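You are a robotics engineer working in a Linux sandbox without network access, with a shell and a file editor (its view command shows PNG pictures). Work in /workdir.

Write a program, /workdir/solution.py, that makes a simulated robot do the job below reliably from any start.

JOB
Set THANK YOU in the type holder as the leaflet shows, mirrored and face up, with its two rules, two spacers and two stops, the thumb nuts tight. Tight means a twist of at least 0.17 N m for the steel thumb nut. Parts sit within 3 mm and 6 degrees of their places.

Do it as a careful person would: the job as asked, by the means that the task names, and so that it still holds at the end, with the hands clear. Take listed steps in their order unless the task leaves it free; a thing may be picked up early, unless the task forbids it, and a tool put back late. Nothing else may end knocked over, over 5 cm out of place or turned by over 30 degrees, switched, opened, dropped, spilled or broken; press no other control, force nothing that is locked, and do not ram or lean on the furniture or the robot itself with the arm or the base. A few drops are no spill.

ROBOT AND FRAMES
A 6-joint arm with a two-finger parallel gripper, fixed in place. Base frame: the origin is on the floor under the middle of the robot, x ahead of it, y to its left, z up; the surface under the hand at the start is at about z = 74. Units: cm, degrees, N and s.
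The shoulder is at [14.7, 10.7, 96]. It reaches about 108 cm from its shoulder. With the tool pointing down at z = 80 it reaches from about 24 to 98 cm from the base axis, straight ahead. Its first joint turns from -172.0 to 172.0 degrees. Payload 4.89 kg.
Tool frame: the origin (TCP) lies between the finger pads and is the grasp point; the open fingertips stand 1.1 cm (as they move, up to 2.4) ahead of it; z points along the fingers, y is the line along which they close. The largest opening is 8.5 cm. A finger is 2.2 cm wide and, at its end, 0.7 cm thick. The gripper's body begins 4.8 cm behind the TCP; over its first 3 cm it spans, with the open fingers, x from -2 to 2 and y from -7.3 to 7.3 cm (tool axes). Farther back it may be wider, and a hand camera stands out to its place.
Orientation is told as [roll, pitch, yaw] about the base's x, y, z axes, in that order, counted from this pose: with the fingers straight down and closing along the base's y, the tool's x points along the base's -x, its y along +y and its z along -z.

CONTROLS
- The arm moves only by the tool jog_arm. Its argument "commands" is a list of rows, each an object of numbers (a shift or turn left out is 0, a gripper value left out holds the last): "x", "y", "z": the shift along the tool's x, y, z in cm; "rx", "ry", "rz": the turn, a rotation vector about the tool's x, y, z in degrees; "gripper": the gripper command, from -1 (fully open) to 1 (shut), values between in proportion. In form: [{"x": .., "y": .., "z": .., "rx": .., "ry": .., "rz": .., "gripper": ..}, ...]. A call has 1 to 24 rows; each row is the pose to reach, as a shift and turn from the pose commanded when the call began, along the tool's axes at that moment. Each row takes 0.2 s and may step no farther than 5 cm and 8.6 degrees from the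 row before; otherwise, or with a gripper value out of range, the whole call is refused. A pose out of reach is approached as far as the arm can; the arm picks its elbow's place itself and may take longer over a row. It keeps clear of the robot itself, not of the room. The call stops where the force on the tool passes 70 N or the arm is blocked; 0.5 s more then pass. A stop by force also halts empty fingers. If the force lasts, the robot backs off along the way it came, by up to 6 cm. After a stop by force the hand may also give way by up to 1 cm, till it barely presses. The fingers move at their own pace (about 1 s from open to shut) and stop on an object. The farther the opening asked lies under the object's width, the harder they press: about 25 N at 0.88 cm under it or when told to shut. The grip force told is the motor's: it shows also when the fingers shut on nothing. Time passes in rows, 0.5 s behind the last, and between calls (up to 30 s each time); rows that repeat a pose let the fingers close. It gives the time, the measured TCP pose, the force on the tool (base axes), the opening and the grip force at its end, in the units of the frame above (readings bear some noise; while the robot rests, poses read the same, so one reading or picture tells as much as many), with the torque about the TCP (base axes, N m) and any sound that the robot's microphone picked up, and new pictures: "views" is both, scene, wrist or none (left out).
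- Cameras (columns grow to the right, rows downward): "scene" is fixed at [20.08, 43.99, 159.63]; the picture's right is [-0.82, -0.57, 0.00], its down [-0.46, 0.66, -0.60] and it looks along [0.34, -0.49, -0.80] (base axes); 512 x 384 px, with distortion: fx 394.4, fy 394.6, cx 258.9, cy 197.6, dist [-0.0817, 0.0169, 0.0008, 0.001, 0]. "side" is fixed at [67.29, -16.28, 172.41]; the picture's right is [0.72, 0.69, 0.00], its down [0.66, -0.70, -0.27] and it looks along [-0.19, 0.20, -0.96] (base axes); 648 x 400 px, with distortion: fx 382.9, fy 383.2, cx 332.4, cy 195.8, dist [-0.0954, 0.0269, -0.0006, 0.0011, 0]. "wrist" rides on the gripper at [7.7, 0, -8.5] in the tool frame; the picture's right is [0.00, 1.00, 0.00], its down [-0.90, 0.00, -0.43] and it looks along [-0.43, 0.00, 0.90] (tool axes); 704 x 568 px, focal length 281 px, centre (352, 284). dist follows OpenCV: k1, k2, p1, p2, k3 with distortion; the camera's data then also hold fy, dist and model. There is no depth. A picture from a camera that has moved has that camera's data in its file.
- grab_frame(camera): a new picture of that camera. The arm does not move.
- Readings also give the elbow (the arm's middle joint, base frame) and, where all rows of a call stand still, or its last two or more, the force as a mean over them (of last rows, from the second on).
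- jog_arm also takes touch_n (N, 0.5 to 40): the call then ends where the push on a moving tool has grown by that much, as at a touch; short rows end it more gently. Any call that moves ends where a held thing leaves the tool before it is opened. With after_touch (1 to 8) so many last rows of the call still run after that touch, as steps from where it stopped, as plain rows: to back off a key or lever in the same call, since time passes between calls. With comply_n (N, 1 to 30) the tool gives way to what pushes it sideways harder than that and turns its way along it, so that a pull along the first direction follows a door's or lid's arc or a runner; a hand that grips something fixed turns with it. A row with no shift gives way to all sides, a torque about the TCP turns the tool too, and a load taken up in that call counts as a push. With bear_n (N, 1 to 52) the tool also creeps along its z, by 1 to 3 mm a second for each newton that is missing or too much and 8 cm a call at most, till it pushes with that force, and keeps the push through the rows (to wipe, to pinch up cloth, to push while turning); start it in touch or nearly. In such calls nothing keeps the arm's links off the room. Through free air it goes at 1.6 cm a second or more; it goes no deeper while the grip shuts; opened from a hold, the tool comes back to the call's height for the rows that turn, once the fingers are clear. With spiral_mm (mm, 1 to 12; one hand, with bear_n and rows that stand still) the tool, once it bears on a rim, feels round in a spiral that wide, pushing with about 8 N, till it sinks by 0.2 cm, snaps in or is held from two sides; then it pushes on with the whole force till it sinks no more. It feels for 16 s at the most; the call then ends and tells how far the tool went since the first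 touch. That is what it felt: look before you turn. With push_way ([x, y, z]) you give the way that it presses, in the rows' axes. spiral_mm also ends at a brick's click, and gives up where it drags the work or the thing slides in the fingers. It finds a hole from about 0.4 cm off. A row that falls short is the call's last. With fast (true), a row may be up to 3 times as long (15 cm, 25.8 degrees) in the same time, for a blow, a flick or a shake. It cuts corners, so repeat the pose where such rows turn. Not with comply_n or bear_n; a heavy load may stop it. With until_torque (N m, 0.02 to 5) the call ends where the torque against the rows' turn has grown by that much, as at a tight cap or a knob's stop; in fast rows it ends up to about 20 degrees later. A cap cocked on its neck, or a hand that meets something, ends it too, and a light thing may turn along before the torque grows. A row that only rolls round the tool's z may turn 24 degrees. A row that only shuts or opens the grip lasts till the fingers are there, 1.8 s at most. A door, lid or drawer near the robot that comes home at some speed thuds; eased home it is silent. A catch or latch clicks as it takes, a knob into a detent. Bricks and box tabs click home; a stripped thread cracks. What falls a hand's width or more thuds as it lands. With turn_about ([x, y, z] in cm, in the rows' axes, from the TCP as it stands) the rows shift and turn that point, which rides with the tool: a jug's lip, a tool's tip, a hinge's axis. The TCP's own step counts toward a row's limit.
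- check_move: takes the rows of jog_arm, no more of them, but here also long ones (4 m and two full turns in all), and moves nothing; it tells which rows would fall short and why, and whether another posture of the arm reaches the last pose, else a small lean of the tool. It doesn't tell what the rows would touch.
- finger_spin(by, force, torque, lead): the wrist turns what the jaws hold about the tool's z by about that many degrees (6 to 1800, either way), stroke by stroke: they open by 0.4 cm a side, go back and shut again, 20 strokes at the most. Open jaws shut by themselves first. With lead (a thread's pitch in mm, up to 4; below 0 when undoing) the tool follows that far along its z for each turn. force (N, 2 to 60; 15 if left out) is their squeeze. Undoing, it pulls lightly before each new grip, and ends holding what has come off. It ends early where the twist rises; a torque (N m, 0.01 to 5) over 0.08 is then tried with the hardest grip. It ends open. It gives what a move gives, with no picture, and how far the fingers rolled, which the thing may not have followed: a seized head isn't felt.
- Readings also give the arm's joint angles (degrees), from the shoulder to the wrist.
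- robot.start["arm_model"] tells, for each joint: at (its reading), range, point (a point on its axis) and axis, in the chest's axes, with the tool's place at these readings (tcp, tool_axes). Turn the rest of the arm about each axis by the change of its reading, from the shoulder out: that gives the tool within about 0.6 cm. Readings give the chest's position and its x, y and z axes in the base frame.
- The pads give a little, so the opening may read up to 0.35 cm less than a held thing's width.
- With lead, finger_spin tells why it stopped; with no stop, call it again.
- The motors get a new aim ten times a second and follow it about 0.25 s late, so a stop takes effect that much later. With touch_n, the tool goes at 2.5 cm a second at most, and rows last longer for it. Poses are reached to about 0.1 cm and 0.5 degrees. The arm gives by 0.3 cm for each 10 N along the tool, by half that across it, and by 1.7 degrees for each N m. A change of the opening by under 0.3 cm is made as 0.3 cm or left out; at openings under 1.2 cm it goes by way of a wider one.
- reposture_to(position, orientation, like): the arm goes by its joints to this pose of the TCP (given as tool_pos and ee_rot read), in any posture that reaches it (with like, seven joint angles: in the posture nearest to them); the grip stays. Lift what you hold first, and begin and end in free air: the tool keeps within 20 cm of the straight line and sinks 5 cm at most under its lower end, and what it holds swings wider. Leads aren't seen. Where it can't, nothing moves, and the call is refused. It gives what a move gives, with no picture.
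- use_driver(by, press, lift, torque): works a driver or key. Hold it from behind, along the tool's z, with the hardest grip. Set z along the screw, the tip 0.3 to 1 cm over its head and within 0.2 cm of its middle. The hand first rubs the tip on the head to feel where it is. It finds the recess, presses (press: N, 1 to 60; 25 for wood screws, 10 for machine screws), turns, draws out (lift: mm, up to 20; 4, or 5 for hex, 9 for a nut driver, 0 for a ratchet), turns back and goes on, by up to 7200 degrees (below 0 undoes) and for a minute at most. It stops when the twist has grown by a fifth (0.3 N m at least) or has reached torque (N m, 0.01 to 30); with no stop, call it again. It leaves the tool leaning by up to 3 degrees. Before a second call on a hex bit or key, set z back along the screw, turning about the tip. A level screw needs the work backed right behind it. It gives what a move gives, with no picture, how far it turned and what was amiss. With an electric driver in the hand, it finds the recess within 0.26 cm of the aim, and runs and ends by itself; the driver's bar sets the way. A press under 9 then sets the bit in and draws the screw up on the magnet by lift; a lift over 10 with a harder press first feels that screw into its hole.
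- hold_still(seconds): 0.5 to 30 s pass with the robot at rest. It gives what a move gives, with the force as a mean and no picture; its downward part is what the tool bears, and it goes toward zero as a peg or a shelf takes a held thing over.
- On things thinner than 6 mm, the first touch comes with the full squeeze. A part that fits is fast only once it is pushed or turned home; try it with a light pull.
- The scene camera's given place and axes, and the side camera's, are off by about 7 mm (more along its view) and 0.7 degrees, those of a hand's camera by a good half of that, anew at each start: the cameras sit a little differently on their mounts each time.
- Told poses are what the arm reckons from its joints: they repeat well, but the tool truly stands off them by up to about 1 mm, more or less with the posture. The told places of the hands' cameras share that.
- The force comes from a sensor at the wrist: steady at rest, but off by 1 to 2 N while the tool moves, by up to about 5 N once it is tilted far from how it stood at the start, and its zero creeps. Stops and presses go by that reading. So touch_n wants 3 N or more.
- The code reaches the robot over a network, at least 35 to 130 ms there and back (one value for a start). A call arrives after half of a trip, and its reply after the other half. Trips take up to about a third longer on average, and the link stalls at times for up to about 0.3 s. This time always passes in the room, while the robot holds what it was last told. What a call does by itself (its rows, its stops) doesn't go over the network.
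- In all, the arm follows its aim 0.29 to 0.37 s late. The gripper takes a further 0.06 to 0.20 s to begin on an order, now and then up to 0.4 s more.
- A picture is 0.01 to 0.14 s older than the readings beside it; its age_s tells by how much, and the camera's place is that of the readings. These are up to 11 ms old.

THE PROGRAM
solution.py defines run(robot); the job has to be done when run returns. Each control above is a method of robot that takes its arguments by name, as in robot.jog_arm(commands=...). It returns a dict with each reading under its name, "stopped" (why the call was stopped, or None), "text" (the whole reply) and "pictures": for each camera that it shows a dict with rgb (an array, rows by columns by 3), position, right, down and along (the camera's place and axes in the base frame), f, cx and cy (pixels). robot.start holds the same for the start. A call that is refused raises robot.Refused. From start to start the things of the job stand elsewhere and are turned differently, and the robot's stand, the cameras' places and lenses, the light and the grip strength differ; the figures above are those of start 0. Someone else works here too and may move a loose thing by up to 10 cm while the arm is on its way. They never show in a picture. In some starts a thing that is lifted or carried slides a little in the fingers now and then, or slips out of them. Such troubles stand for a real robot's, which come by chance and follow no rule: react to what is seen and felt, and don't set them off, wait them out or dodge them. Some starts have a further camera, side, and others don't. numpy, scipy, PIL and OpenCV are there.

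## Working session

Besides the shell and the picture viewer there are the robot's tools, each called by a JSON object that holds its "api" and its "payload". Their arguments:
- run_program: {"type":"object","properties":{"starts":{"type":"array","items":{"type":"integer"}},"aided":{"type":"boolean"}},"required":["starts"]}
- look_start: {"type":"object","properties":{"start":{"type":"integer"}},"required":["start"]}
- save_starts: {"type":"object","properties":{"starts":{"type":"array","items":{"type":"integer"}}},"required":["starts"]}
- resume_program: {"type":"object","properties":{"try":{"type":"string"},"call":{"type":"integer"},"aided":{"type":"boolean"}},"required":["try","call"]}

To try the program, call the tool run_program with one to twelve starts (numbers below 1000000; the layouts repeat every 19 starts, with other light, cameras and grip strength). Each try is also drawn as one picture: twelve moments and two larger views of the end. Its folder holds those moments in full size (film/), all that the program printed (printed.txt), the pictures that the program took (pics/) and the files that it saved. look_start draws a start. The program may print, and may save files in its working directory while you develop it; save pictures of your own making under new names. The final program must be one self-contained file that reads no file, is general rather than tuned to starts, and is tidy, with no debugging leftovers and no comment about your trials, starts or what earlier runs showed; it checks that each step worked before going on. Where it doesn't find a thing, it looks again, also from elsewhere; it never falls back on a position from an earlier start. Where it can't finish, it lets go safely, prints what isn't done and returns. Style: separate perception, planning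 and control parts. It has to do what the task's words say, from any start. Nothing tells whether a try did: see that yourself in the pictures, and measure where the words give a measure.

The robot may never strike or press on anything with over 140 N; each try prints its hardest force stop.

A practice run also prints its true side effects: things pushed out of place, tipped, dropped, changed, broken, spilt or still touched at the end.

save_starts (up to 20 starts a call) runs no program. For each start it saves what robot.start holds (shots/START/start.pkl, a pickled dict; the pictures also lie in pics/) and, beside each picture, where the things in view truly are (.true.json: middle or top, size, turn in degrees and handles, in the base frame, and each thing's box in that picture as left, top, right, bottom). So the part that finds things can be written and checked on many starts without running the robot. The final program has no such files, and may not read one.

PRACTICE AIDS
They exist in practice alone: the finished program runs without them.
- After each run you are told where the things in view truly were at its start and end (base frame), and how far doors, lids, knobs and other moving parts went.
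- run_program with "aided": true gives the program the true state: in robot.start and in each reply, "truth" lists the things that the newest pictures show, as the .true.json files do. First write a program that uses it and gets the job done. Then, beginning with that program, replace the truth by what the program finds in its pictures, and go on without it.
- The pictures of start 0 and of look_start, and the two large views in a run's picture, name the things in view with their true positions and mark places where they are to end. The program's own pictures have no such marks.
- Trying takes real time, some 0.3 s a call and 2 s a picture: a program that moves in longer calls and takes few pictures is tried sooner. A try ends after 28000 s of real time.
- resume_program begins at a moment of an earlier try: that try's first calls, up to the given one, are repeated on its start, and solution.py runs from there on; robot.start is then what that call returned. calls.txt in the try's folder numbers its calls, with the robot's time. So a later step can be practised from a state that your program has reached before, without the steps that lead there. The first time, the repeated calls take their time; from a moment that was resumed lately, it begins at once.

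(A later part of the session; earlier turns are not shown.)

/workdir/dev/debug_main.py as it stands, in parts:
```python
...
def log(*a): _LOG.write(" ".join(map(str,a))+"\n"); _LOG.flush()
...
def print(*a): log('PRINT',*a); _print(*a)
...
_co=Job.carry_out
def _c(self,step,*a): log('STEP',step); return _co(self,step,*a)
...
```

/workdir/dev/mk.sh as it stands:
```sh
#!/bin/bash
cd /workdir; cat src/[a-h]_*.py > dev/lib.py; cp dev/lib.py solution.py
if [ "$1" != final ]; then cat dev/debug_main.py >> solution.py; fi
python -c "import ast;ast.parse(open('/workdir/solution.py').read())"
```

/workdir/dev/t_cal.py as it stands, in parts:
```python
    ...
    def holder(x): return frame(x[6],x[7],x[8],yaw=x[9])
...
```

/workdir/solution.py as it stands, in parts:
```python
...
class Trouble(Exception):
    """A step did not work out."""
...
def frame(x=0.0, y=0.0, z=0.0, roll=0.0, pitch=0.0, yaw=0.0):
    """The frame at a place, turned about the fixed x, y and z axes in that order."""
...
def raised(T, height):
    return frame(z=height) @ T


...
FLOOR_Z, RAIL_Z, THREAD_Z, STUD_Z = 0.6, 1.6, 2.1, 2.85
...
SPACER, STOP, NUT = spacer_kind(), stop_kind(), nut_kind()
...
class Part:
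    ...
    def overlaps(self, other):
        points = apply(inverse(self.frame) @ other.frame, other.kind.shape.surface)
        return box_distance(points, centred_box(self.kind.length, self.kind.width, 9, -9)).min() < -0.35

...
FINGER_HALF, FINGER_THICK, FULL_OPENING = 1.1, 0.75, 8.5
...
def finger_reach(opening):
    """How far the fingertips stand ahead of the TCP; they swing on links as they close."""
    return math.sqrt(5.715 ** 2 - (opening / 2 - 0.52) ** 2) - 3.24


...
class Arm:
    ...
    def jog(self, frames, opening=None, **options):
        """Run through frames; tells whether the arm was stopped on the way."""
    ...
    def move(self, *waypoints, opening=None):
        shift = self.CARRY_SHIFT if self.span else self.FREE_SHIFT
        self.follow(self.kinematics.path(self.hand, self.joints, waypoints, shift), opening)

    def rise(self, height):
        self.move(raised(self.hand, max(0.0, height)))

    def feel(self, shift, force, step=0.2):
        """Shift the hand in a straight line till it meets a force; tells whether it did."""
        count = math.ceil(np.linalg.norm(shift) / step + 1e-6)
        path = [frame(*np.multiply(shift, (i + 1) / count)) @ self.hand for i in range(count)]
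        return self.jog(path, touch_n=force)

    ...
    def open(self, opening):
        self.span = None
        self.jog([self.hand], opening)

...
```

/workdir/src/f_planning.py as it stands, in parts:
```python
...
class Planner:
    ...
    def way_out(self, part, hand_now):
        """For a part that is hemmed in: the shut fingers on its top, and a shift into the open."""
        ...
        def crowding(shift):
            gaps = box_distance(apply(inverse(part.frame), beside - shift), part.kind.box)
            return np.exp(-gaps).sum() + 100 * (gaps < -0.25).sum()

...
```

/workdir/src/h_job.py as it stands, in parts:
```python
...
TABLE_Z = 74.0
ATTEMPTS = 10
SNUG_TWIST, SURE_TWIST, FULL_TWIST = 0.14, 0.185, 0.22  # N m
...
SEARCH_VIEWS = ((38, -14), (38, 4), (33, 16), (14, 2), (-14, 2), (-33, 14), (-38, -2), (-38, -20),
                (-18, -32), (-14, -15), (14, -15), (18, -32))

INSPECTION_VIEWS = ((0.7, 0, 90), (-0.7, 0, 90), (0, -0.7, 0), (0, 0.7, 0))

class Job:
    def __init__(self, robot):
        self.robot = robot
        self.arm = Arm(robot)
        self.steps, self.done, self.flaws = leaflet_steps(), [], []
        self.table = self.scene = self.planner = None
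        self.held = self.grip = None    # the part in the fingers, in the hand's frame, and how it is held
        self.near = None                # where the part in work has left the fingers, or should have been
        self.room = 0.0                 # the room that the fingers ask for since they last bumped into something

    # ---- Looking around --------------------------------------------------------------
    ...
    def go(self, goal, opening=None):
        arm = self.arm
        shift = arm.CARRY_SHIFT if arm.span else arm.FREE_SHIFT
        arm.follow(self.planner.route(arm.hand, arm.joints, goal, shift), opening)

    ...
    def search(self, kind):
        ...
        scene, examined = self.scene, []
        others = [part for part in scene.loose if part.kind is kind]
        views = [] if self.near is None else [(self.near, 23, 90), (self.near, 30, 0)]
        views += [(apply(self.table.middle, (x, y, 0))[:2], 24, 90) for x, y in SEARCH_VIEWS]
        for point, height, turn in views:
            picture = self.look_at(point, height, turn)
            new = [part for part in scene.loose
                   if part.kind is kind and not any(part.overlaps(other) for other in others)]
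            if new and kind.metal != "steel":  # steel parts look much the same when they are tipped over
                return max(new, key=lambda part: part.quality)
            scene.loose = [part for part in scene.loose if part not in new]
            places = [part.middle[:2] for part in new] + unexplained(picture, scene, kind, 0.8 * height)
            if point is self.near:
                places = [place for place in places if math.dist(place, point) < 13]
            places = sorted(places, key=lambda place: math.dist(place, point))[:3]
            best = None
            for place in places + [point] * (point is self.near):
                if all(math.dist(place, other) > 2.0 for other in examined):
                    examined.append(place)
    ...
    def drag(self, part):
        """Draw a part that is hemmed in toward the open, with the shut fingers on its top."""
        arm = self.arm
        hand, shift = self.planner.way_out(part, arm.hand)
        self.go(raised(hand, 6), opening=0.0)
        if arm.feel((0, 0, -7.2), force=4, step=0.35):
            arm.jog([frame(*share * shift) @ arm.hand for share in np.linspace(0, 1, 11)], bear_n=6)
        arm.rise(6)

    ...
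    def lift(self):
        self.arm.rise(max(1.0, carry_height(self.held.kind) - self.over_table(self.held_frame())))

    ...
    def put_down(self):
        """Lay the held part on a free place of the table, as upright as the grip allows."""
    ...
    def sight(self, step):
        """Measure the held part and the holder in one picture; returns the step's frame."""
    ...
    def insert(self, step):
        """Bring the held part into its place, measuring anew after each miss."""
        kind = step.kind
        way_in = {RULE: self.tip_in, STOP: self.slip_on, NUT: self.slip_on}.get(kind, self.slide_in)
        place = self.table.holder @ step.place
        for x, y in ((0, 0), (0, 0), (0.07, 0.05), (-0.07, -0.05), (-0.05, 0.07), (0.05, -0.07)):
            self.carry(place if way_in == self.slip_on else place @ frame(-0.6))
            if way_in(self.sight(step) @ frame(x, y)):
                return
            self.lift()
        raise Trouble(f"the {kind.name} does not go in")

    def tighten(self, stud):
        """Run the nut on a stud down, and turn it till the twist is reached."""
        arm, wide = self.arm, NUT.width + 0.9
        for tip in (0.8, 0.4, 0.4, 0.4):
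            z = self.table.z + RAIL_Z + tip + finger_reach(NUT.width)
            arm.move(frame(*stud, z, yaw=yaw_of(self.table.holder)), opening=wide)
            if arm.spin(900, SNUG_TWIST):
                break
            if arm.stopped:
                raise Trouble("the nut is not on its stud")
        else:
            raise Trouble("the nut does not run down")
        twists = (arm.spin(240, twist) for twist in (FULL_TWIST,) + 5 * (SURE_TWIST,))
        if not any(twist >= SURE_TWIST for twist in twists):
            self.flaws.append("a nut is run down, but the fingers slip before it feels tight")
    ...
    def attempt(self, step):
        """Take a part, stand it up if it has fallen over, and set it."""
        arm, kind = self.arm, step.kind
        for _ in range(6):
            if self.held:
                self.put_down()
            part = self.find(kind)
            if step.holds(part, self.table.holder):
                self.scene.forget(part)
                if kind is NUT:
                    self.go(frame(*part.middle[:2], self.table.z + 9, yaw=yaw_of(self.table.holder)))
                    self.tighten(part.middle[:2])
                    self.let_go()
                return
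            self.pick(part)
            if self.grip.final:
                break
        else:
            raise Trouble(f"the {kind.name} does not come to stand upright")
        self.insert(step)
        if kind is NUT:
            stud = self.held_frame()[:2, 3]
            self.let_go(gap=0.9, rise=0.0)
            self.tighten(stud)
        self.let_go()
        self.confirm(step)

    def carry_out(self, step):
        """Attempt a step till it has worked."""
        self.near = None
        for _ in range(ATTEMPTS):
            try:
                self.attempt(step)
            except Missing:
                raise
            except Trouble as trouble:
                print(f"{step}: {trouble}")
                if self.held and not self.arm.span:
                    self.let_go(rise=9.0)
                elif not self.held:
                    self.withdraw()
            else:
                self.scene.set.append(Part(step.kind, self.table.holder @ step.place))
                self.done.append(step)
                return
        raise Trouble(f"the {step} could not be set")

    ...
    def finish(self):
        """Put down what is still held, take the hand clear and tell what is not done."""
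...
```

```bash
cd /workdir; cat src/e_kinematics.py src/f_planning.py src/g_arm.py
```

```text
# ======================================================================================
# Planning: what the arm reaches
# ======================================================================================

HAND_TO_TOOL = np.diag([-1.0, 1.0, -1.0, 1.0])


class Kinematics:
    """The arm's chain of joints, as the robot describes it at the start."""

    def __init__(self, start):
        model = start["arm_model"]
        chest = np.eye(4)
        chest[:3, :3], chest[:3, 3] = np.transpose(start["chest axes"]), start["chest position"]
        self.moving = [i for i, axis in enumerate(model["axis"]) if any(axis)]
        self.home = np.array(model["at"], float)[self.moving]
        self.limits = np.array(model["range"], float)[self.moving]
        self.points = apply(chest, model["point"])[self.moving]
        self.axes = (np.array(model["axis"]) @ chest[:3, :3].T)[self.moving]
        self.axes /= np.linalg.norm(self.axes, axis=1, keepdims=True)
        self.hand = frame(*start["tool_pos"], *start["ee_rot"])
        self.column = self.points[0, :2]
        self.margins = np.array([5.0, 5.0, 12.0, 5.0, 5.0, 6.0])

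    def bearing(self, point):
        """The direction of a point as seen from the first joint."""
        return math.degrees(math.atan2(point[1] - self.column[1], point[0] - self.column[0]))

    def radius(self, point):
        return math.dist(point[:2], self.column)

    def _forward(self, joints):
        turns = Rotation.from_rotvec(self.axes * np.radians(joints - self.home)[:, None]).as_matrix()
        T, points, axes = np.eye(4), [], []
        for turn, point, axis in zip(turns, self.points, self.axes):
            points.append(apply(T, point))
            axes.append(T[:3, :3] @ axis)
            step = np.eye(4)
            step[:3, :3], step[:3, 3] = turn, point - turn @ point
            T = T @ step
        T = T @ self.hand
        return T, np.array(points), np.array(axes)

    def wrist(self, joints):
        """The places of the two joints that bend the wrist."""
        return self._forward(joints)[1][-3:-1]

    def joints(self, hand):
        """The joint angles that put the hand at a frame with room to spare, or None."""
        swing = wrap(self.bearing(hand[:3, 3]) - self.bearing(self.hand[:3, 3]))
        joints = self.home + (swing, 0, 0, 0, 0, swing - yaw_of(hand) + yaw_of(self.hand))
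        for _ in range(25):
            T, points, axes = self._forward(joints)
            slopes = np.c_[np.cross(axes, T[:3, 3] - points), 30 * axes].T
            turn = Rotation.from_matrix(hand[:3, :3] @ T[:3, :3].T).as_rotvec()
            error = np.r_[hand[:3, 3] - T[:3, 3], 30 * turn]
            if np.abs(error).max() < 0.05:
                joints[-1] = wrap(joints[-1])
                inside = np.minimum(joints - self.limits[:, 0], self.limits[:, 1] - joints)
                return joints if (inside >= self.margins).all() else None
            step = np.degrees(np.linalg.solve(slopes.T @ slopes + 0.5 * np.eye(6), slopes.T @ error))
            joints = joints + step * min(1.0, 20 / np.abs(step).max())
        return None

    def _polar(self, hand, joints):
        """Radius, bearing, height and angles; the yaw counts on as the wrist is wound."""
        place, change = coordinates(hand), joints - self.home
        rough = yaw_of(self.hand) + change[0] - change[-1]
        return np.r_[self.radius(place), self.bearing(place), place[2:5], rough + wrap(place[5] - rough)]

    def path(self, hand, joints, waypoints, shift):
        """Frames from the hand through waypoints, swinging round the column, `shift` apart."""
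        path, last = [], self._polar(hand, joints)
        for T in waypoints:
            reached = self.joints(T)
            joints = joints if reached is None else reached
            change = self._polar(T, joints) - last
            swing = math.radians(change[1]) * max(last[0], last[0] + change[0])
            turn = math.hypot(np.abs(change[3:5]).sum(), change[5])
            count = math.ceil(max(0.1, math.hypot(change[0], change[2], swing) / shift, turn / 8.0))
            for _ in range(count):
                last = last + change / count
                path.append(frame(*self.column + last[0] * frame(yaw=last[1])[:2, 0], *last[2:]))
        return path


# ======================================================================================
# Planning: the steps, grasps and ways
# ======================================================================================

@dataclass(eq=False)
class Step:
    """A part of a kind is to stand at `place`, in the holder's frame."""
    kind: Kind
    place: np.ndarray

    def __str__(self):
        return f"{self.kind.name} on the {'first' if self.place[1, 3] > 0 else 'second'} line's side"

    def holds(self, part, holder):
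        """Whether a part sits in this step's place; a nut need only be on its stud."""
        error = inverse(holder @ self.place) @ part.frame
        if self.kind is NUT:
            return distance(error, np.eye(4)) < 0.4 and tilt_of(error) < 15
        turn = wrap(yaw_of(error), self.kind.period)
        return np.linalg.norm(error[:3, 3]) < 0.22 and max(tilt_of(error), abs(turn)) < 4


def leaflet_steps():
    steps = []
    for side, text in ((1, "THANK"), (-1, " YOU ")):
        x = -BEVEL
        for sign in text:
            kind = LETTERS.get(sign, SPACER)
            steps.append(Step(kind, frame(x - kind.length / 2, side * LINE_Y, FLOOR_Z)))
            x -= kind.length
    for kind, x, y, z in ((STOP, STUD_X - STOP_HOLE, LINE_Y, FLOOR_Z),
                          (NUT, STUD_X, LINE_Y, FLOOR_Z + STOP_FLAT), (RULE, SLOT_X / 2, RULE_Y, FLOOR_Z)):
        steps += [Step(kind, frame(x, side * y, z)) for side in (1, -1)]
    return steps


HEADROOM = 2.2  # between the table and the body of the hand


def carry_height(kind):
    """How high over the table a part is carried: above all else, even if it hangs askew."""
    return 4.0 + 0.1 * kind.length


def flips_needed(kind, T):
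    """How many quarter turns in the hand stand up a part that lies as in the frame T."""
    axis = np.abs(T[2, :3]).argmax()
    if kind is SPACER:
        return int(axis == 1)
    if axis == 2:
        return 0 if T[2, 2] > 0 else 2
    return 2 if kind is RULE and axis == 1 else 1


def lowest_corner(boxes, frames):
    """The level of the lowest corner of some boxes, for one frame or an array of them."""
    points = np.concatenate([corners(box) for box in boxes])
    return (frames[..., 2, :3] @ points.T).min(-1) + frames[..., 2, 3]


@dataclass
class Grip:
    """A way to hold a part: the hand in the part's frame and the width between the pads."""
    hand: np.ndarray
    span: float
    cost: float
    rest: np.ndarray    # how the part comes to lie on the table when it is put down
    final: bool         # whether the part can be set in the holder with this grip


def setting_grips(kind):
    """The grips to set a part with, which spare the rails and its neighbours; best first."""
    over_rails = RAIL_Z - FLOOR_Z + 0.1
    inside = min(0.0, kind.length / 2 - FINGER_HALF - 0.15)
    if kind is STOP:
        ways = [(1.7, 0.6, 0)]
    elif kind is NUT:
        ways = [(0.0, 0.3, 0)]
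    elif kind is RULE:
        ways = [(x, over_rails, 0) for x in (0.0, -1.0, 1.0)]
    else:
        ways = [(inside, over_rails, turn) for turn in (0, 180)]
    return [Grip(frame(x, 0, tip + finger_reach(kind.width), yaw=turn), kind.width, min(rank, 1), np.eye(4), True)
            for rank, (x, tip, turn) in enumerate(ways)]


def bearing_points(kind, axis):
    """Points midway between jaws that close along an axis, where both of them would bear."""
    if kind is NUT and axis < 2:
        return np.linspace((0, 0, COLLAR), (0, 0, kind.height), 12)
    half = kind.half * (0.7 if kind is NUT else 1.0) - 0.02
    lines = [np.linspace(-h, h, round(2 * h / 0.15) + 1) if i != axis else [0.0] for i, h in enumerate(half)]
    points = apply(kind.middle, np.stack(np.meshgrid(*lines), -1).reshape(-1, 3))
    ends = [points + side * np.eye(3)[axis] * (kind.half[axis] - 0.25) for side in (1, -1)]
    solid = [np.min([box_distance(end, box) for box in kind.shape.boxes], axis=0) < 0.02 for end in ends]
    return points[solid[0] & solid[1]]


@functools.cache
def moving_grips(kind):
    """Grips just to move a part, each with the most upright way of putting it down; best first."""
    faces = {tuple(turn[2, :3]): turn for turn in QUARTER_TURNS}.values()
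    rests = [frame(z=np.abs(turn[2, :3]) @ kind.half) @ turn @ inverse(kind.middle) for turn in faces]
    flips = np.array([[flips_needed(kind, rest)] for rest in rests])
    shifts = np.array([frame(x, 0, z) for x in np.arange(-0.7, 0.8, 0.35) for z in np.arange(-0.9, 0.7, 0.15)])
    grips = []
    for turn, pitch, along in itertools.product(QUARTER_TURNS, range(-40, 50, 10),
                                                (0, 1.7, -1.7) if kind.length > 5 else (0,)):
        axis = np.abs(turn[:3, 1]).argmax()
        span = 2 * kind.half[axis]
        if span > FULL_OPENING - 1.7 or (along and axis == 0):
            continue
        tips = frame(along) @ kind.middle @ turn @ frame(pitch=pitch) @ shifts
        points = (bearing_points(kind, axis) - tips[:, None, :3, 3]) @ tips[0, :3, :3]
        bite = np.minimum(points[..., 2], 0.25 + FINGER_HALF - np.abs(points[..., 0])).max(1)
        hands = tips @ frame(z=finger_reach(span))
        resting = np.array(rests)[:, None] @ hands
        drop = np.maximum(0.15 - lowest_corner(finger_boxes(span), resting), 0)
        free = (drop < 0.25) & (lowest_corner(HAND_BODY, resting) > HEADROOM)
        costs = np.where(free, 20 * flips + 10 * drop + 4 * (1 - resting[..., 2, 2]), np.inf)
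        palm = ((corners(kind.box) - hands[:, None, :3, 3]) @ tips[0, :3, 2]).max(1)
        for i in np.flatnonzero((bite > 0.45) & (palm < 3.8) & free.any(0)):
            cost = costs[:, i].min() + 8 * max(0.0, 1.1 - bite[i]) + abs(shifts[i, 0, 3]) + abs(along) / 2
            grips.append(Grip(hands[i], span, cost, rests[costs[:, i].argmin()], False))
    return sorted(grips, key=lambda grip: grip.cost)


@dataclass
class Grasp:
    grip: Grip
    hand: np.ndarray
    opening: float

    def backed_off(self, length):
        """The hand on its way in, which is as steep as the pads allow."""
        way = np.cross(self.hand[:3, 1], np.cross((0, 0, 1), self.hand[:3, 1]))
        return frame(*length * way / np.linalg.norm(way)) @ self.hand

    @property
    def hover(self):
        return self.backed_off(8.0)


class Planner:
    """Finds poses and ways for the hand that the arm reaches and that touch nothing."""

    def __init__(self, kinematics, scene):
        self.kinematics, self.scene, self.table = kinematics, scene, scene.table
        self.leaflets = np.concatenate([np.zeros((0, 3))] + [
            apply(T, lid_points(boxes[0], 1.0) + (0, 0, 0.6)) for boxes, T in self.table.leaflets])

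    def _obstacles(self, near, without=None):
        """Points on top of everything around a place."""
        scene, table = self.scene, self.table
        points = np.concatenate(
            [apply(table.holder, HOLDER.surface), self.leaflets,
             np.c_[scene.clutter, np.full(len(scene.clutter), table.z + 2.6)]]
            + [apply(p.frame, p.kind.shape.surface) for p in scene.loose + scene.set if p is not without])
        away = np.linalg.norm(points[:, :2] - near[:2, 3], axis=1)
        return points[away < 10 + 2 * (points[:, 2] - table.z)]

    @staticmethod
    def _clearance(hand, boxes, points):
        local = apply(inverse(hand), points)
        return min(box_distance(local, box).min(initial=9.0) for box in boxes)

    def _fit_in(self, hand, span, points, least):
        """A cost for the fingers being close to things at a pose, and their best opening."""
        shut = self._clearance(hand, hand_boxes(span), points)
        options = [(math.inf, span)]
        for extra, cost in ((1.7, 0.0), (0.8, 0.7)) if shut > least else ():
            fingers = finger_boxes(span + extra)
            room = min(shut, self._clearance(hand, fingers, points))
            if room > least and lowest_corner(fingers, hand) > self.table.z - 0.05:
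                options.append((cost + 8 * max(0.0, 0.4 - room), span + extra))
        return min(options)

    @staticmethod
    def _to_set(part):
        """The grips to set a part with as it stands, each with the hand's frame."""
        turns = np.arange(0, 360, max(part.kind.period, 15)) if tilt_of(part.frame) < 8 else ()
        for grip, turn in itertools.product(setting_grips(part.kind), turns):
            yield grip, part.frame @ frame(yaw=turn) @ grip.hand

    def _to_move(self, part):
        """The grips to move a part with that keep the hand off the table, likewise."""
        kind, level, grips = part.kind, self.table.z, moving_grips(part.kind)
        turns = range(0, 90, 15) if kind is NUT and abs(part.frame[2, 2]) > 0.98 else (0,)
        hands = np.array([part.frame @ frame(yaw=turn) for turn in turns]) @ np.array([[g.hand] for g in grips])
        for i, j in np.argwhere(lowest_corner(HAND_BODY, hands) > level + HEADROOM):
            if lowest_corner(finger_boxes(grips[i].span), hands[i, j]) > level + 0.14:
                yield grips[i], hands[i, j]

    def grasp(self, part, hand_now, room=0.0):
        """The best grasp of a part that leaves the fingers some room, or None."""
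        points = self._obstacles(part.frame, without=part)
        return (self._best(self._to_set(part), points, hand_now, room + 0.03)
                or self._best(self._to_move(part), points, hand_now, room + 0.1))

    def _best(self, candidates, points, hand_now, room):
        best, lowest, out_of_reach = None, math.inf, set()
        for grip, hand in candidates:
            if grip.cost >= lowest:
                break
            cost = grip.cost + 4 * (1 - hand[2, 2]) + abs(wrap(yaw_of(hand) - yaw_of(hand_now))) / 360
            attitude = tuple(np.round(hand[:3, :3], 2).flat)
            if cost >= lowest or attitude in out_of_reach:
                continue
            closeness, opening = self._fit_in(hand, grip.span, points, room)
            grasp = Grasp(grip, hand, opening)
            if cost + closeness < lowest:
                if self.reaches(grasp.hand, grasp.hover):
                    best, lowest = grasp, cost + closeness
                else:
                    out_of_reach.add(attitude)
        return best

    def reaches(self, *hands):
        """Whether the arm reaches some frames with its wrist well off the table and the leaflets."""
        for hand in hands:
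            joints = self.kinematics.joints(hand)
            if joints is None:
                return False
            wrist = self.kinematics.wrist(joints)
            apart = np.linalg.norm(self.leaflets[:, None] - wrist, axis=2).min(initial=99)
            if wrist[:, 2].min() < self.table.z + 12 or apart < 8:
                return False
        return True

    def way_out(self, part, hand_now):
        """For a part that is hemmed in: the shut fingers on its top, and a shift into the open."""
        low, high = part.heights
        points = self._obstacles(part.frame, without=part)
        beside = points[points[:, 2] > low + 0.3] * (1, 1, 0) + (0, 0, part.middle[2])

        def crowding(shift):
            gaps = box_distance(apply(inverse(part.frame), beside - shift), part.kind.box)
            return np.exp(-gaps).sum() + 100 * (gaps < -0.25).sum()

        shifts = [2.5 * (self.table.holder @ frame(yaw=turn))[:3, 0] for turn in range(0, 360, 15)]
        shift = min(shifts, key=lambda shift: crowding(shift / 2) + crowding(shift))
        for turn in (0, 30, -30, 60, -60, 90):
            hand = frame(*part.middle[:2], high + finger_reach(0), yaw=yaw_of(hand_now) + turn)
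            if self._clearance(hand, hand_boxes(0), points) > 0.1 and self.reaches(hand, raised(hand, 6)):
                return hand, shift
        raise Trouble(f"the fingers cannot get at the {part.kind.name}")

    def free_places(self, held, rest, hand_now):
        """Frames on bare table where a held part can be put down and taken up again, best first."""
        kind, yaw = held.kind, yaw_of(hand_now) - yaw_of(rest @ inverse(held.frame))
        places = [self.table.middle @ frame(x, y) for x in range(-36, 37, 4) for y in range(-32, 5, 4)]
        for place in sorted(places, key=lambda T: distance(T, hand_now) + distance(T, self.table.middle)):
            points = self._obstacles(place)
            room = np.linalg.norm(points[:, :2] - place[:2, 3], axis=1).min(initial=99)
            if room < max(kind.length / 2 + 2, 4.5):
                continue
            for turn in (0, 45, -45, 90, -90, 135, -135, 180):
                T = frame(*place[:3, 3], yaw=yaw + turn) @ rest
                hand = T @ inverse(held.frame)
                if (self._clearance(hand, hand_boxes(5.0), points) > 1.0 and self.reaches(hand, raised(hand, 12))
                        and self._leads_on(Part(kind, T), hand)):
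                    yield T
                    break

    def _leads_on(self, part, hand):
        """Whether a part can be taken from where it lies to be set, or to be turned further up."""
        grasp = self.grasp(part.plain(self.table.holder), hand)
        return grasp is not None and (
            grasp.grip.final or flips_needed(part.kind, grasp.grip.rest) < flips_needed(part.kind, part.frame))

    def route(self, hand, joints, goal, shift):
        """A path to a goal above the parts. The hand travels upright, and past the leaflets."""
        def upright(T):
            return [frame(*T[:3, 3] + (0, 0, 5), yaw=yaw_of(T))] if tilt_of(T) > 25 else []

        def before_leaflets(T):
            back = max(0.0, apply(inverse(self.table.middle), T[:3, 3])[1])
            return frame(*-back * self.table.middle[:3, 1]) @ T

        first, last = ((upright(T) or [T])[0] for T in (hand, goal))
        best, widest = None, -math.inf
        for via in ([], [first], [last], [first, last]):
            waypoints = upright(hand) + [before_leaflets(T) for T in via] + upright(goal) + [goal]
            path = self.kinematics.path(hand, joints, waypoints, shift)
            room = min(self._clearance(T, hand_boxes(5.0), self.leaflets) for T in path)
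            if room > widest + 0.2:
                best, widest = path, room
            if room > 1.0:
                break
        if widest < -0.3:
            raise Trouble("a leaflet is in the way")
        return best

    def view(self, point, height, yaw, pitch=0.0):
        """The hand's frame with the camera over a point, or as near to that as is free."""
        return viewpoint(self.kinematics, (*point[:2], self.table.z + height), yaw, pitch,
                         lambda T: self._clearance(T, hand_boxes(FULL_OPENING), self.leaflets) > 1.5)


def viewpoint(kinematics, eye, yaw, pitch, free=lambda T: True):
    """The hand's frame that puts the camera at a point, drawn toward mid-reach if need be."""
    outward = frame(yaw=kinematics.bearing(eye))[:3, 0] * np.sign(kinematics.radius(eye) - 50)
    for back, turn in itertools.product(range(0, 40, 2), (0, 25, -25)):
        T = frame(*eye - back * outward, pitch=pitch, yaw=yaw + turn) @ frame(*-CAMERA_IN_HAND)
        if kinematics.joints(T) is not None and free(T):
            return T
    raise Trouble("a viewpoint is out of reach")


# ======================================================================================
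# Control: the arm
# ======================================================================================

class Arm:
    """Moves of the hand frame, always reckoned from the measured pose."""

    FREE_SHIFT, CARRY_SHIFT = 4.6, 2.0

    def __init__(self, robot):
        self.robot = robot
        self.kinematics = Kinematics(robot.start)
        self.mount = np.eye(4)
        self.span = None
        self._read(robot.start)

    def _read(self, reply):
        self.hand = frame(*reply["tool_pos"], *reply["ee_rot"])
        self.joints = np.array(reply["joint angles"], float)[self.kinematics.moving]
        self.opening = float(np.clip(reply["opening"], 0, FULL_OPENING))
        self.stopped = reply["stopped"] or ""

    def _call(self, control, **arguments):
        try:
            self._read(control(**arguments))
        except self.robot.Refused as refusal:
            raise Trouble(f"the robot refused a move: {refusal}") from refusal

    def _rows(self, frames, opening):
        rows = []
        for T in frames:
            step = HAND_TO_TOOL @ inverse(self.hand) @ T @ HAND_TO_TOOL
            turn = Rotation.from_matrix(step[:3, :3]).as_rotvec(degrees=True)
            row = dict(zip(("x", "y", "z", "rx", "ry", "rz"), map(float, np.r_[step[:3, 3], turn])))
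            if opening is not None:
                row["gripper"] = float(np.clip(1 - 2 * opening / FULL_OPENING, -1, 1))
            rows.append(row)
        return rows

    def jog(self, frames, opening=None, **options):
        """Run through frames; tells whether the arm was stopped on the way."""
        for first in range(0, len(frames), 22):
            rows = self._rows(frames[first:first + 22], opening)
            self._call(self.robot.jog_arm, commands=rows, **options)
            if self.span and ("left the tool" in self.stopped or self.opening < self.span - 0.7):
                self.span = None
                raise Slipped("the part slipped out of the fingers")
            if self.stopped:
                return True
        return False

    def follow(self, path, opening=None):
        """Run along a path through free air and come to rest."""
        if self.jog(path + path[-1:], opening):
            raise Trouble("the arm was stopped on its way")

    def move(self, *waypoints, opening=None):
        shift = self.CARRY_SHIFT if self.span else self.FREE_SHIFT
        self.follow(self.kinematics.path(self.hand, self.joints, waypoints, shift), opening)

    def rise(self, height):
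        self.move(raised(self.hand, max(0.0, height)))

    def feel(self, shift, force, step=0.2):
        """Shift the hand in a straight line till it meets a force; tells whether it did."""
        count = math.ceil(np.linalg.norm(shift) / step + 1e-6)
        path = [frame(*np.multiply(shift, (i + 1) / count)) @ self.hand for i in range(count)]
        return self.jog(path, touch_n=force)

    def aim(self, goal, tolerance):
        """Come down on a pose, anew till the scatter of the motors leaves the hand close to it."""
        self.move(raised(goal, 0.5), goal)
        for _ in range(7):
            if distance(self.hand, goal) < tolerance:
                return
            self.follow([raised(goal, height) for height in (0.6, 0.6, 0.4, 0.2, 0)])

    def grip(self, span):
        """Shut the fingers; tells whether they hold something of about that width."""
        self.jog([self.hand], opening=0.0)
        if abs(self.opening - span) < 0.4:
            self.span = span
        return self.span is not None

    def open(self, opening):
        self.span = None
        self.jog([self.hand], opening)

    def spin(self, angle, torque):
        """Turn a nut between the fingers; returns the twist that stopped it, or 0."""
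        self._call(self.robot.finger_spin, by=angle, force=15, torque=torque, lead=THREAD_PITCH)
        told = re.search(r"([0-9.]+) N m", self.stopped)
        return torque if "torque asked for" in self.stopped else float(told.group(1)) if told else 0.0

    def look(self):
        """A wrist picture, with the gripper masked."""
        picture = Picture(self.robot.grab_frame(camera="wrist")["pictures"]["wrist"], self.mount)
        picture.show_hand(self.hand, self.opening, margin=3 if self.mount[:3, 3].any() else 16)
        return picture
```

```bash
cd /workdir; cat dev/debug_main.py; echo ------; cat dev/force_main.py; echo -----; grep -n -i "drag\|could not be grasped" runs/026_start11/log.txt | cut -c1-220 | sed 's/  */ /g'; ls runs | tail -12
```

```text
# ---- dev only ----
import pickle, time, traceback
np.set_printoptions(suppress=True,precision=3,linewidth=200)
_LOG=open("log.txt","w"); _PICS=[]; _J=[None]
def log(*a): _LOG.write(" ".join(map(str,a))+"\n"); _LOG.flush()
_print=print
def print(*a): log('PRINT',*a); _print(*a)
def _rel():
    j=_J[0]
    if j is None or j.table is None: return ''
    T=j.arm.hand@j.held.frame if j.held else j.arm.hand
    return ('P' if j.held else 'H')+str(coordinates(inverse(j.table.holder)@T))
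def _wrap(owner,name,show):
    f=owner[name] if isinstance(owner,dict) else getattr(owner,name)
    def g(*a,**k):
        r=f(*a,**k)
        try:
            s=show(r,*a,**k)
            if s is not None: log(' ',name,s)
        except Exception: log(traceback.format_exc())
        return r
    owner.__setitem__(name,g) if isinstance(owner,dict) else setattr(owner,name,g)
_read=Arm._read
def _r(self,reply): self.reply=reply; _read(self,reply)
Arm._read=_r
def _look(r,arm):
    j=_J[0]; _PICS.append(dict(rgb=r.rgb,told=r.told,hand=r.hand,opening=r.opening,f=r.focal[0],tag=len(j.done),held=(j.held.kind.name,j.held.frame.copy()) if j.held else None)); return '#%d t=%.0f'%(len(_PICS)-1,arm.reply['t'])
_wrap(Arm,'look',_look)
_wrap(Arm,'feel',lambda r,arm,shift,force,step=0:f"{np.round(shift,2)} {force} -> {r} {_rel()} F{arm.reply['wrist_force']}")
_wrap(Arm,'aim',lambda r,arm,goal,tol:f"{coordinates(inverse(goal)@arm.hand)}")
_wrap(Arm,'grip',lambda r,arm,span:f"{r} {span} {arm.opening} {arm.reply['gripper_force']}")
_wrap(Arm,'spin',lambda r,arm,a,t:f"{r} {_rel()} rolled {arm.reply.get('fingers rolled')} {arm.stopped}")
_wrap(Job,'plan_grasp',lambda rr,j,part:(lambda part,r:f"{part.kind.name} q{part.quality:.2f} r{part.range:.0f} {coordinates(part.frame)} -> hand {np.round(coordinates(r.hand),1)} c{r.grip.cost:.1f} span {r.grip.span:.2f} final {r.grip.final} open {r.opening:.1f}")(*rr))
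_wrap(globals(),'measure_held',lambda r,p,kind,held:f"q{r.quality:.2f} {coordinates(inverse(p.hand@held)@r.frame)}")
_wrap(globals(),'measure_holder',lambda r,p,H,parts:f"{coordinates(inverse(H)@r)}")
_wrap(globals(),'calibrate',lambda r,*a:f"{coordinates(r[0])} {coordinates(r[1])} {r[2]:.2f}")
_mp=measure_part; _LAST=[None]
def measure_part(p,kind,T,*a):
    r=_mp(p,kind,T,*a); _LAST[0]=(coordinates(inverse(T)@r.frame),round(r.quality,2)); return r
_wrap(Job,'seen_in_place',lambda r,j,step,p:f"{r} {_LAST[0]}")
_wrap(globals(),'locate',lambda r,kind,P,sc,c:f"{kind.name} at {apply(inverse(sc.table.holder),(*c,74))[:2]} "+(f"q{r.quality:.2f} mid {apply(inverse(sc.table.holder),r.middle)} up {r.frame[2,:3]} world {r.middle}" if r else 'NONE'))
_wrap(Job,'search',lambda r,j,kind:f"{kind.name} q{r.quality:.2f} insp {r.inspected} {apply(inverse(j.table.holder),r.middle)}")
_wrap(Job,'survey',lambda r,j:' '.join(sorted(p.kind.name for p in j.scene.loose)))
_wrap(Job,'put_down',lambda r,j,*a,**k:f"{_rel()}")
for _n in ('tip_in','slip_on','slide_in'): _wrap(Job,_n,lambda r,j,*a:f"{r} {_rel()}")
_jog=Arm.jog
def _jg(self,*a,**k):
    p0=_rel(); t0=self.reply['t']
    try: return _jog(self,*a,**k)
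    except Slipped: log('  SLIP from',p0,'to',_rel(),'t',t0,self.reply['t'],self.stopped,self.opening,self.reply.get('sound')); raise
Arm.jog=_jg
_co=Job.carry_out
def _c(self,step,*a): log('STEP',step); return _co(self,step,*a)
Job.carry_out=_c
_ji=Job.__init__
def _i(self,robot): _J[0]=self; _ji(self,robot)
Job.__init__=_i
_run=run
def run(robot):
    try: _run(robot)
    except Exception: log(traceback.format_exc()); raise
    finally:
        j=_J[0]; log('END done',len(j.done),'cpu',round(time.process_time()))
        for d in _PICS: d['rgb']=cv2.imencode('.png',d['rgb'])[1] if 0 else None
        if j.table: pickle.dump(dict(H=j.table.holder,mount=j.arm.mount,leaflets=j.table.leaflets,pics=_PICS),open('log.pkl','wb'))
------
# forced drops: open the fingers on purpose at some moments, to practise the recovery
_RNG=[None]; _DROPS={}
_carry=Job.carry
def _forced(self,T):
    if _RNG[0] is None: _RNG[0]=np.random.default_rng(int(abs(self.robot.start['pictures']['scene']['position'][0])*1000))
    rng=_RNG[0]; n=len(self.done); kind=self.held.kind
    if n not in _DROPS and self.grip.final and distance(T,self.table.middle)<12:
        _DROPS[n]=True
        if rng.random()<FORCE_P.get(kind.name,FORCE_P['letter']):
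            arm=self.arm
            goal=raised(T, carry_height(kind) - self.over_table(T)) @ inverse(self.held.frame)
            path=self.planner.route(arm.hand,arm.joints,goal,2.0)
            k=int(len(path)*(rng.uniform(0,0.4) if rng.random()<FORCE_TABLE else rng.uniform(0.8,1.0)))
            arm.follow(path[:k+1])
            arm.move(raised(arm.hand,1.0)); arm.move(arm.hand@frame(roll=rng.uniform(-15,15),pitch=rng.uniform(-25,30)))
            log('FORCED DROP',kind.name,_rel()); arm.open(7.0); raise Slipped('forced drop')
    return _carry(self,T)
Job.carry=_forced
FORCE_P=dict(letter=0.4,spacer=0.5,nut=0.7,stop=0.6,rule=0.6); FORCE_TABLE=0.4
-----
218:PRINT O on the second line's side: the O could not be grasped where it lay
550:PRINT rule on the second line's side: the rule could not be grasped where it lay
559:PRINT rule on the second line's side: the rule could not be grasped where it lay
568:PRINT rule on the second line's side: the rule could not be grasped where it lay
577:PRINT rule on the second line's side: the rule could not be grasped where it lay
586:PRINT rule on the second line's side: the rule could not be grasped where it lay
022_start22
023_start23
024_start23
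025_start22
026_start10
026_start11
026_start12
026_start13
026_start14
026_start15
026_start16
026_start17
```

```bash
cd /workdir; sed -n '530,610p' runs/026_start11/log.txt | cut -c1-200 | sed 's/  */ /g'; ls runs/026_start11/pics | tail -3
```

```text
 look #152 t=1586
 search rule q0.93 insp False [11.342 -8.143 1.17 ]
 plan_grasp rule q0.93 r23 [ 63.845 -12.971 74. 0. -0. 1.191] -> hand [ 63.8 -13. 77.6 0. -0. 1.2] c0.0 span 1.27 final True open 3.0
 look #153 t=1588
 plan_grasp rule q0.91 r22 [ 63.817 -13.009 74. 0. -0. 1.261] -> hand [ 63.8 -13. 77.6 0. -0. 1.3] c0.0 span 1.27 final True open 3.0
 feel [-0. -0. -3.44] 6 -> False H[11.391 -8.108 3.62 0.2 0.1 91.11 ] F[1.0, 0.8, -1.2]
 grip True 1.27 1.28 35.0
 look #154 t=1598
 measure_held q0.37 [ 0.767 0.022 -0.447 0.002 -12.161 -0.009]
PRINT rule on the second line's side: the rule is not seen well in the fingers
 SLIP from P[-5.669 -6.327 5.05 -0.1 0.1 0.11 ] to P[-5.829 -6.717 4.91 -0.1 0.1 0.21 ] t 1598.5 1599.4 stopped in row 1: the held thing left the tool; the commanded pose is now the m
PRINT rule on the second line's side: the part slipped out of the fingers
 look #155 t=1606
 look #156 t=1608
 look #157 t=1610
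 look #158 t=1613
 look #159 t=1616
 locate rule at [-5.087 -5.18 ] q0.70 mid [-5.263 -5.162 2.312] up [-0.001 -0.993 0.121] world [66.828 3.633 76.312]
 search rule q0.70 insp True [-5.263 -5.162 2.312]
 feel [ 0. 0. -7.2] 4 -> True H[-5.209 -5.121 5.27 -0.2 0.1 0.01 ] F[0.5, 0.7, -0.3]
PRINT rule on the second line's side: the rule could not be grasped where it lay
 look #160 t=1651
 look #161 t=1653
 look #162 t=1656
 look #163 t=1659
 look #164 t=1662
 locate rule at [-5.408 -5.765] q0.74 mid [-5.378 -5.666 2.276] up [-0. -1. 0.007] world [66.325 3.749 76.276]
 search rule q0.74 insp True [-5.378 -5.666 2.276]
 feel [ 0. 0. -7.2] 4 -> True H[-5.379 -5.701 5.25 -0.1 0.1 0.01 ] F[0.6, 0.6, -1.2]
PRINT rule on the second line's side: the rule could not be grasped where it lay
 look #165 t=1706
 look #166 t=1708
 look #167 t=1711
 look #168 t=1714
 look #169 t=1716
 locate rule at [-5.289 -5.721] q0.72 mid [-5.348 -5.657 2.28 ] up [ 0.001 -1. 0.015] world [66.334 3.719 76.28 ]
 search rule q0.72 insp True [-5.348 -5.657 2.28 ]
 feel [ 0. 0. -7.2] 4 -> True H[-5.299 -5.641 5.28 0.2 -0.2 -0.19 ] F[0.4, 0.9, 1.0]
PRINT rule on the second line's side: the rule could not be grasped where it lay
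 look #170 t=1761
 look #171 t=1763
 look #172 t=1766
 look #173 t=1770
 look #174 t=1772
 locate rule at [-5.41 -5.724] q0.74 mid [-5.364 -5.647 2.275] up [-0.001 1. 0.007] world [66.344 3.735 76.275]
 search rule q0.74 insp True [-5.364 -5.647 2.275]
 feel [ 0. 0. -7.2] 4 -> True H[-5.369 -5.731 5.25 0. -0.1 -0.29 ] F[0.9, 0.8, -1.4]
PRINT rule on the second line's side: the rule could not be grasped where it lay
 look #175 t=1817
 look #176 t=1819
 look #177 t=1822
 look #178 t=1825
 look #179 t=1827
 locate rule at [-5.341 -5.799] q0.74 mid [-5.379 -5.687 2.263] up [ 0.001 -1. 0.015] world [66.304 3.75 76.263]
 search rule q0.74 insp True [-5.379 -5.687 2.263]
 feel [ 0. 0. -7.2] 4 -> True H[-5.429 -5.681 5.27 0.1 0.4 0.11 ] F[0.1, 0.6, -0.6]
PRINT rule on the second line's side: the rule could not be grasped where it lay
 look #180 t=1873
 look #181 t=1875
 look #182 t=1877
 look #183 t=1881
 look #184 t=1883
 locate rule at [-5.427 -6.278] q0.77 mid [-5.332 -6.277 2.29 ] up [-0.06 0.841 -0.537] world [65.714 3.703 76.29 ]
 search rule q0.77 insp True [-5.332 -6.277 2.29 ]
 plan_grasp rule q0.77 r15 [ 66.701 3.703 76.918 122.547 3.443 -87.811] -> hand [ 64.2 6.5 78.7 38.2 -29.7 -111.3] c27.9 span 2.34 final False open 4.0
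 feel [ 1.89 -0. -2.97] 6 -> False H[ -8.089 -7.851 4.67 38.4 -29.6 -21.49 ] F[-0.1, 0.6, 2.5]
 grip True 2.34 2.12 35.3
 feel [ 0. 0. -5.85] 4 -> True P[ -8.028 -14.896 4.981 -142.016 89.837 106.34 ] F[3.2, 2.2, -1.1]
 put_down H[ -6.057 -16.991 16.96 0.2 50. -21.49 ]
 look #185 t=1920
 look #186 t=1922
 look #187 t=1925
 look #188 t=1928
 look #189 t=1930
 locate rule at [ -9.535 -15.923] q0.89 mid [ -8.485 -15.873 5.077] up [-1. -0. -0.001] world [56.119 6.858 79.077]
 search rule q0.89 insp True [ -8.485 -15.873 5.077]
 plan_grasp rule q0.89 r15 [ 55.04 7.311 79.079 -162.417 89.917 174.807] -> hand [ 58.1 6. 80.9 -0. 50.1 -22.8] c0.9 span 1.27 final False open 3.0
 feel [-0. -0. -6.97] 6 -> False H[ -7.578 -13.851 6.96 0.1 50. 67.51 ] F[2.5, 0.7, -0.7]
 grip True 1.27 1.28 34.5
 SLIP from P[ -8.93 -17.01 9.958 32.798 89.881 100.231] to P[ -8.5 -15.975 5.048 -0.153 -0. 67.281] t 1946.5 1950.3 stopped in row 16: the held thing left the tool; the commanded pose
PRINT rule on the second line's side: the part slipped out of the fingers
943_wrist.png
951_wrist.json
951_wrist.png
```

```bash
cd /workdir; cp -r src src_bak_0103; python - <<'E'
import re
def sub(path, old, new):
    s=open(path).read(); assert s.count(old)==1,(path,old,s.count(old)); open(path,'w').write(s.replace(old,new))
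J='src/h_job.py'; P='src/f_planning.py'
sub(J,"ATTEMPTS = 10","ATTEMPTS = 14")
sub(J,"""                (-18, -32), (-14, -15), (14, -15), (18, -32))

INSPECTION""","""                (-18, -32), (-14, -15), (14, -15), (18, -32))
INSPECTION""")
sub(J,"""        self.room = 0.0                 # the room that the fingers ask for since they last bumped into something
""","""        self.room = 0.0                 # the extra room that the fingers ask for after a bump
        self.glimpsed = []              # where the part in work has been taken to stand, from one picture
        self.dragged = []               # the pulls tried on it, each (place, shift)
""")
sub(J,"""            if new and kind.metal != "steel":  # steel parts look much the same when they are tipped over
                return max(new, key=lambda part: part.quality)
""","""            fresh = [part for part in new if not any(part.overlaps(other) for other in self.glimpsed)]
            if fresh and kind.metal != "steel":  # steel parts look much the same when tipped over
                self.glimpsed.append(max(fresh, key=lambda part: part.quality))
                return self.glimpsed[-1]
""")
sub(J,"""        hand, shift = self.planner.way_out(part, arm.hand)
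""","""        failed = [shift for place, shift in self.dragged if math.dist(place, part.middle) < 1.0]
        hand, shift = self.planner.way_out(part, arm.hand, failed)
        self.dragged.append((part.middle, shift))
""")
sub(P,'''    def way_out(self, part, hand_now):
        """For a part that is hemmed in: the shut fingers on its top, and a shift into the open."""
''','''    def way_out(self, part, hand_now, failed):
        """For a part that is hemmed in: the shut fingers on its top, and a new shift into the open."""
''')
sub(P,"""        shifts = [2.5 * (self.table.holder @ frame(yaw=turn))[:3, 0] for turn in range(0, 360, 15)]
        shift = min(shifts, key=lambda shift: crowding(shift / 2) + crowding(shift))
""","""        shifts = [2.5 * (self.table.holder @ frame(yaw=turn))[:3, 0] for turn in range(0, 360, 15)]
        shift = min(shifts, key=lambda shift: (sum(math.dist(shift, other) < 2.8 for other in failed),
                                               crowding(shift / 2) + crowding(shift)))
""")
sub(J,'''        """Bring the held part into its place, measuring anew after each miss."""''','''        """Bring the held part into its place, measuring anew after each miss; tells whether it went in."""''')
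sub(J,"""            if way_in(self.sight(step) @ frame(x, y)):
                return
            self.lift()
        raise Trouble(f"the {kind.name} does not go in")
""","""            if way_in(self.sight(step) @ frame(x, y)):
                return True
            self.lift()
        return False

    def close_up(self, step):
        \"\"\"Push the parts that stand in a step's channel up to the end wall, with the shut fingers.\"\"\"
        arm, y = self.arm, step.place[1, 3]
        line = [other for other in self.done if other.place[1, 3] == y]
        if not line or step.kind is NUT:
            return
        end = line[-1].place[0, 3] - line[-1].kind.length / 2
        hand = self.table.holder @ frame(end - FINGER_HALF - 2.0, y, RAIL_Z + 0.2 + finger_reach(0))
        self.go(raised(hand, 4), opening=0.0)
        if not arm.feel((0, 0, -4), force=4):
            arm.feel(2.2 * hand[:3, 0], force=6)
            arm.move(arm.hand @ frame(-0.5))
        arm.rise(6)
""")
sub(J,"""        self.insert(step)
        if kind is NUT:
            stud""","""        if not self.insert(step):
            self.put_down()
            self.close_up(step)
            raise Trouble(f"the {kind.name} does not go in")
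        if kind is NUT:
            stud""")
sub(J,"""        self.near = None
        for _ in range(ATTEMPTS):""","""        self.near, self.glimpsed, self.dragged = None, [], []
        for _ in range(ATTEMPTS):""")
sub(J,"""    except Trouble as trouble:
        print("Stopped:", trouble)
    finally:
        job.finish()""","""    except Exception as error:  # whatever ends the job, the hand is emptied and taken clear
        print(f"Stopped ({type(error).__name__}): {error}")
    job.finish()""")
E
cat > dev/shove_main.py <<'E'
# forced displacement: draw the last set part back along its channel, to practise closing up
_co2=Job.carry_out
def _c2(self,step):
    _co2(self,step)
    back={1:1.0,4:0.6,9:1.2}.get(len(self.done)-1)
    if back:
        arm=self.arm; T=self.table.holder@step.place
        self.go(raised(T,step.kind.height+finger_reach(0)+3),opening=0.0)
        arm.feel((0,0,-4),force=4)
        arm.jog([frame(*-s*back*T[:3,0])@arm.hand for s in np.linspace(0,1,11)],bear_n=5)
        arm.rise(6); log('SHOVED',step)
Job.carry_out=_c2
E
sed -i 's/^for _n in (.tip_in.,.slip_on.,.slide_in.)/for _n in ("tip_in","slip_on","slide_in","close_up","drag")/' dev/debug_main.py
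python - <<'E'
s=open('/workdir/dev/debug_main.py').read()
s=s.replace("_co=Job.carry_out\ndef _c(self,step,*a): log('STEP',step); return _co(self,step,*a)","_co=Job.carry_out\ndef _c(self,step,*a):\n    log('STEP',step)\n    try: return _co(self,step,*a)\n    except Exception: log(traceback.format_exc()); raise")
open('/workdir/dev/debug_main.py','w').write(s)
E
bash dev/mk.sh; cat dev/shove_main.py >> solution.py; grep -n "_n in" dev/debug_main.py
```

```text
47:for _n in ("tip_in","slip_on","slide_in","close_up","drag"): _wrap(Job,_n,lambda r,j,*a:f"{r} {_rel()}")
```

{"api": "run_program", "payload": {"starts": [3,7]}}

```text
start 3: the program ran to its end; ended at 1318 s after 566 calls; force stops 0; side effects: none; picture: runs/027_start3/film.png
truly, at the start (base frame, cm): brass letter t middle [50.1, 19.2, 75.2], turned -108.0 degrees; brass letter h middle [56.0, 29.4, 75.2], turned -14.0 degrees; brass letter a middle [44.1, 39.8, 75.2], turned 79.0 degrees; brass letter n middle [52.6, -3.8, 75.2], turned -27.0 degrees; brass letter k middle [55.3, 22.4, 75.2], turned 166.0 degrees; blank spacer middle [65.3, -20.8, 75.0], turned 88.0 degrees; brass letter y middle [38.3, 8.3, 75.2], turned -119.0 degrees; brass letter o middle [64.9, 32.2, 75.2], turned 114.0 degrees; brass letter u middle [48.9, 4.9, 75.2], turned -13.0 degrees; blank spacer middle [42.5, 0.4, 75.0], turned 97.0 degrees; brass rule middle [74.5, -26.5, 75.2], turned 148.0 degrees; line stop middle [45.4, 12.2, 75.0], turned -147.0 degrees; brass rule middle [57.8, -8.9, 75.2], turned 11.0 degrees; line stop middle [63.8, -29.4, 75.0], turned -81.0 degrees; steel thumb nut middle [69.2, -15.1, 74.6], turned -149.0 degrees; steel thumb nut middle [71.6, -7.2, 74.6],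 turned -74.0 degrees
truly, at the end (base frame, cm): brass letter t middle [64.3, -0.7, 75.8], turned -90.0 degrees; brass letter h middle [64.3, 1.2, 75.8], turned -90.0 degrees; brass letter a middle [64.3, 3.3, 75.8], turned -90.0 degrees; brass letter n middle [64.3, 5.5, 75.8], turned -90.0 degrees; brass letter k middle [64.3, 7.5, 75.8], turned -90.0 degrees; blank spacer middle [59.7, 7.5, 75.6], turned 90.0 degrees; brass letter y middle [59.7, 1.4, 75.8], turned -90.0 degrees; brass letter o middle [59.7, 3.5, 75.8], turned 90.0 degrees; brass letter u middle [59.7, 5.6, 75.8], turned -90.0 degrees; blank spacer middle [59.7, -0.6, 75.6], turned 90.0 degrees; brass rule middle [55.7, 3.5, 75.8], turned 90.0 degrees; line stop middle [64.3, 11.5, 75.6], turned -90.0 degrees; brass rule middle [68.2, 3.5, 75.8], turned -90.0 degrees; line stop middle [59.7, 11.5, 75.6], turned -90.0 degrees; steel thumb nut middle [59.7, 13.3, 76.1], turned -114.0 degrees; steel thumb nut middle [64.3, 13.3, 76.1], turned -80.0 degrees
A on the first line's side: the part slipped out of the fingers
K on the first line's side: the part slipped out of the fingers
stop on the first line's side: the part slipped out of the fingers
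stop on the first line's side: the stop does not go in
stop on the second line's side: the stop does not go in
rule on the second line's side: the part slipped out of the fingers
THANK YOU is set.

start 7: the program ran to its end; ended at 1159 s after 514 calls; force stops 0; side effects: none; picture: runs/027_start7/film.png
truly, at the start (base frame, cm): brass letter t middle [50.0, 13.9, 75.2], turned 31.0 degrees; brass letter h middle [56.6, 6.1, 75.2], turned -159.0 degrees; brass letter a middle [47.8, -8.3, 75.2], turned -176.0 degrees; brass letter n middle [42.4, -8.0, 75.2], turned -131.0 degrees; brass letter k middle [51.4, 7.0, 75.2], turned 120.0 degrees; blank spacer middle [61.0, -39.1, 75.0], turned -85.0 degrees; brass letter y middle [69.9, -22.7, 75.2], turned 92.0 degrees; brass letter o middle [68.9, 20.0, 75.2], turned 144.0 degrees; brass letter u middle [55.3, 14.8, 75.2], turned -109.0 degrees; blank spacer middle [50.1, -16.1, 75.0], turned -76.0 degrees; brass rule middle [39.1, -21.1, 75.2], turned -179.0 degrees; line stop middle [62.8, -28.5, 75.0], turned 73.0 degrees; brass rule middle [50.8, -31.3, 75.2], turned 164.0 degrees; line stop middle [71.6, -40.8, 75.0], turned -86.0 degrees; steel thumb nut middle [61.7, -44.9, 74.6], turned -5.0 degrees; steel thumb nut middle [70.6, -32.8, 74.6], turned -160.0 degrees
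truly, at the end (base frame, cm): brass letter t middle [64.3, -15.7, 75.8], turned -90.0 degrees; brass letter h middle [64.3, -13.8, 75.8], turned -90.0 degrees; brass letter a middle [64.3, -11.7, 75.8], turned -90.0 degrees; brass letter n middle [64.3, -9.5, 75.8], turned -90.0 degrees; brass letter k middle [64.3, -7.5, 75.8], turned -90.0 degrees; blank spacer middle [59.7, -7.6, 75.6], turned -90.0 degrees; brass letter y middle [59.7, -13.6, 75.8], turned -90.0 degrees; brass letter o middle [59.7, -11.5, 75.8], turned 90.0 degrees; brass letter u middle [59.7, -9.5, 75.8], turned -90.0 degrees; blank spacer middle [59.7, -15.6, 75.6], turned -90.0 degrees; brass rule middle [55.7, -11.6, 75.8], turned -90.0 degrees; line stop middle [64.3, -3.5, 75.6], turned -90.0 degrees; brass rule middle [68.2, -11.5, 75.8], turned 90.0 degrees; line stop middle [59.7, -3.5, 75.6], turned -90.0 degrees; steel thumb nut middle [59.7, -1.7, 76.1], turned -60.0 degrees; steel thumb nut middle [64.3, -1.7, 76.1], turned -155.0 degrees
A on the first line's side: the part slipped out of the fingers
A on the first line's side: the A has turned in the fingers
spacer on the second line's side: the part slipped out of the fingers
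stop on the first line's side: the stop does not go in
stop on the second line's side: the stop does not go in
THANK YOU is set.
```

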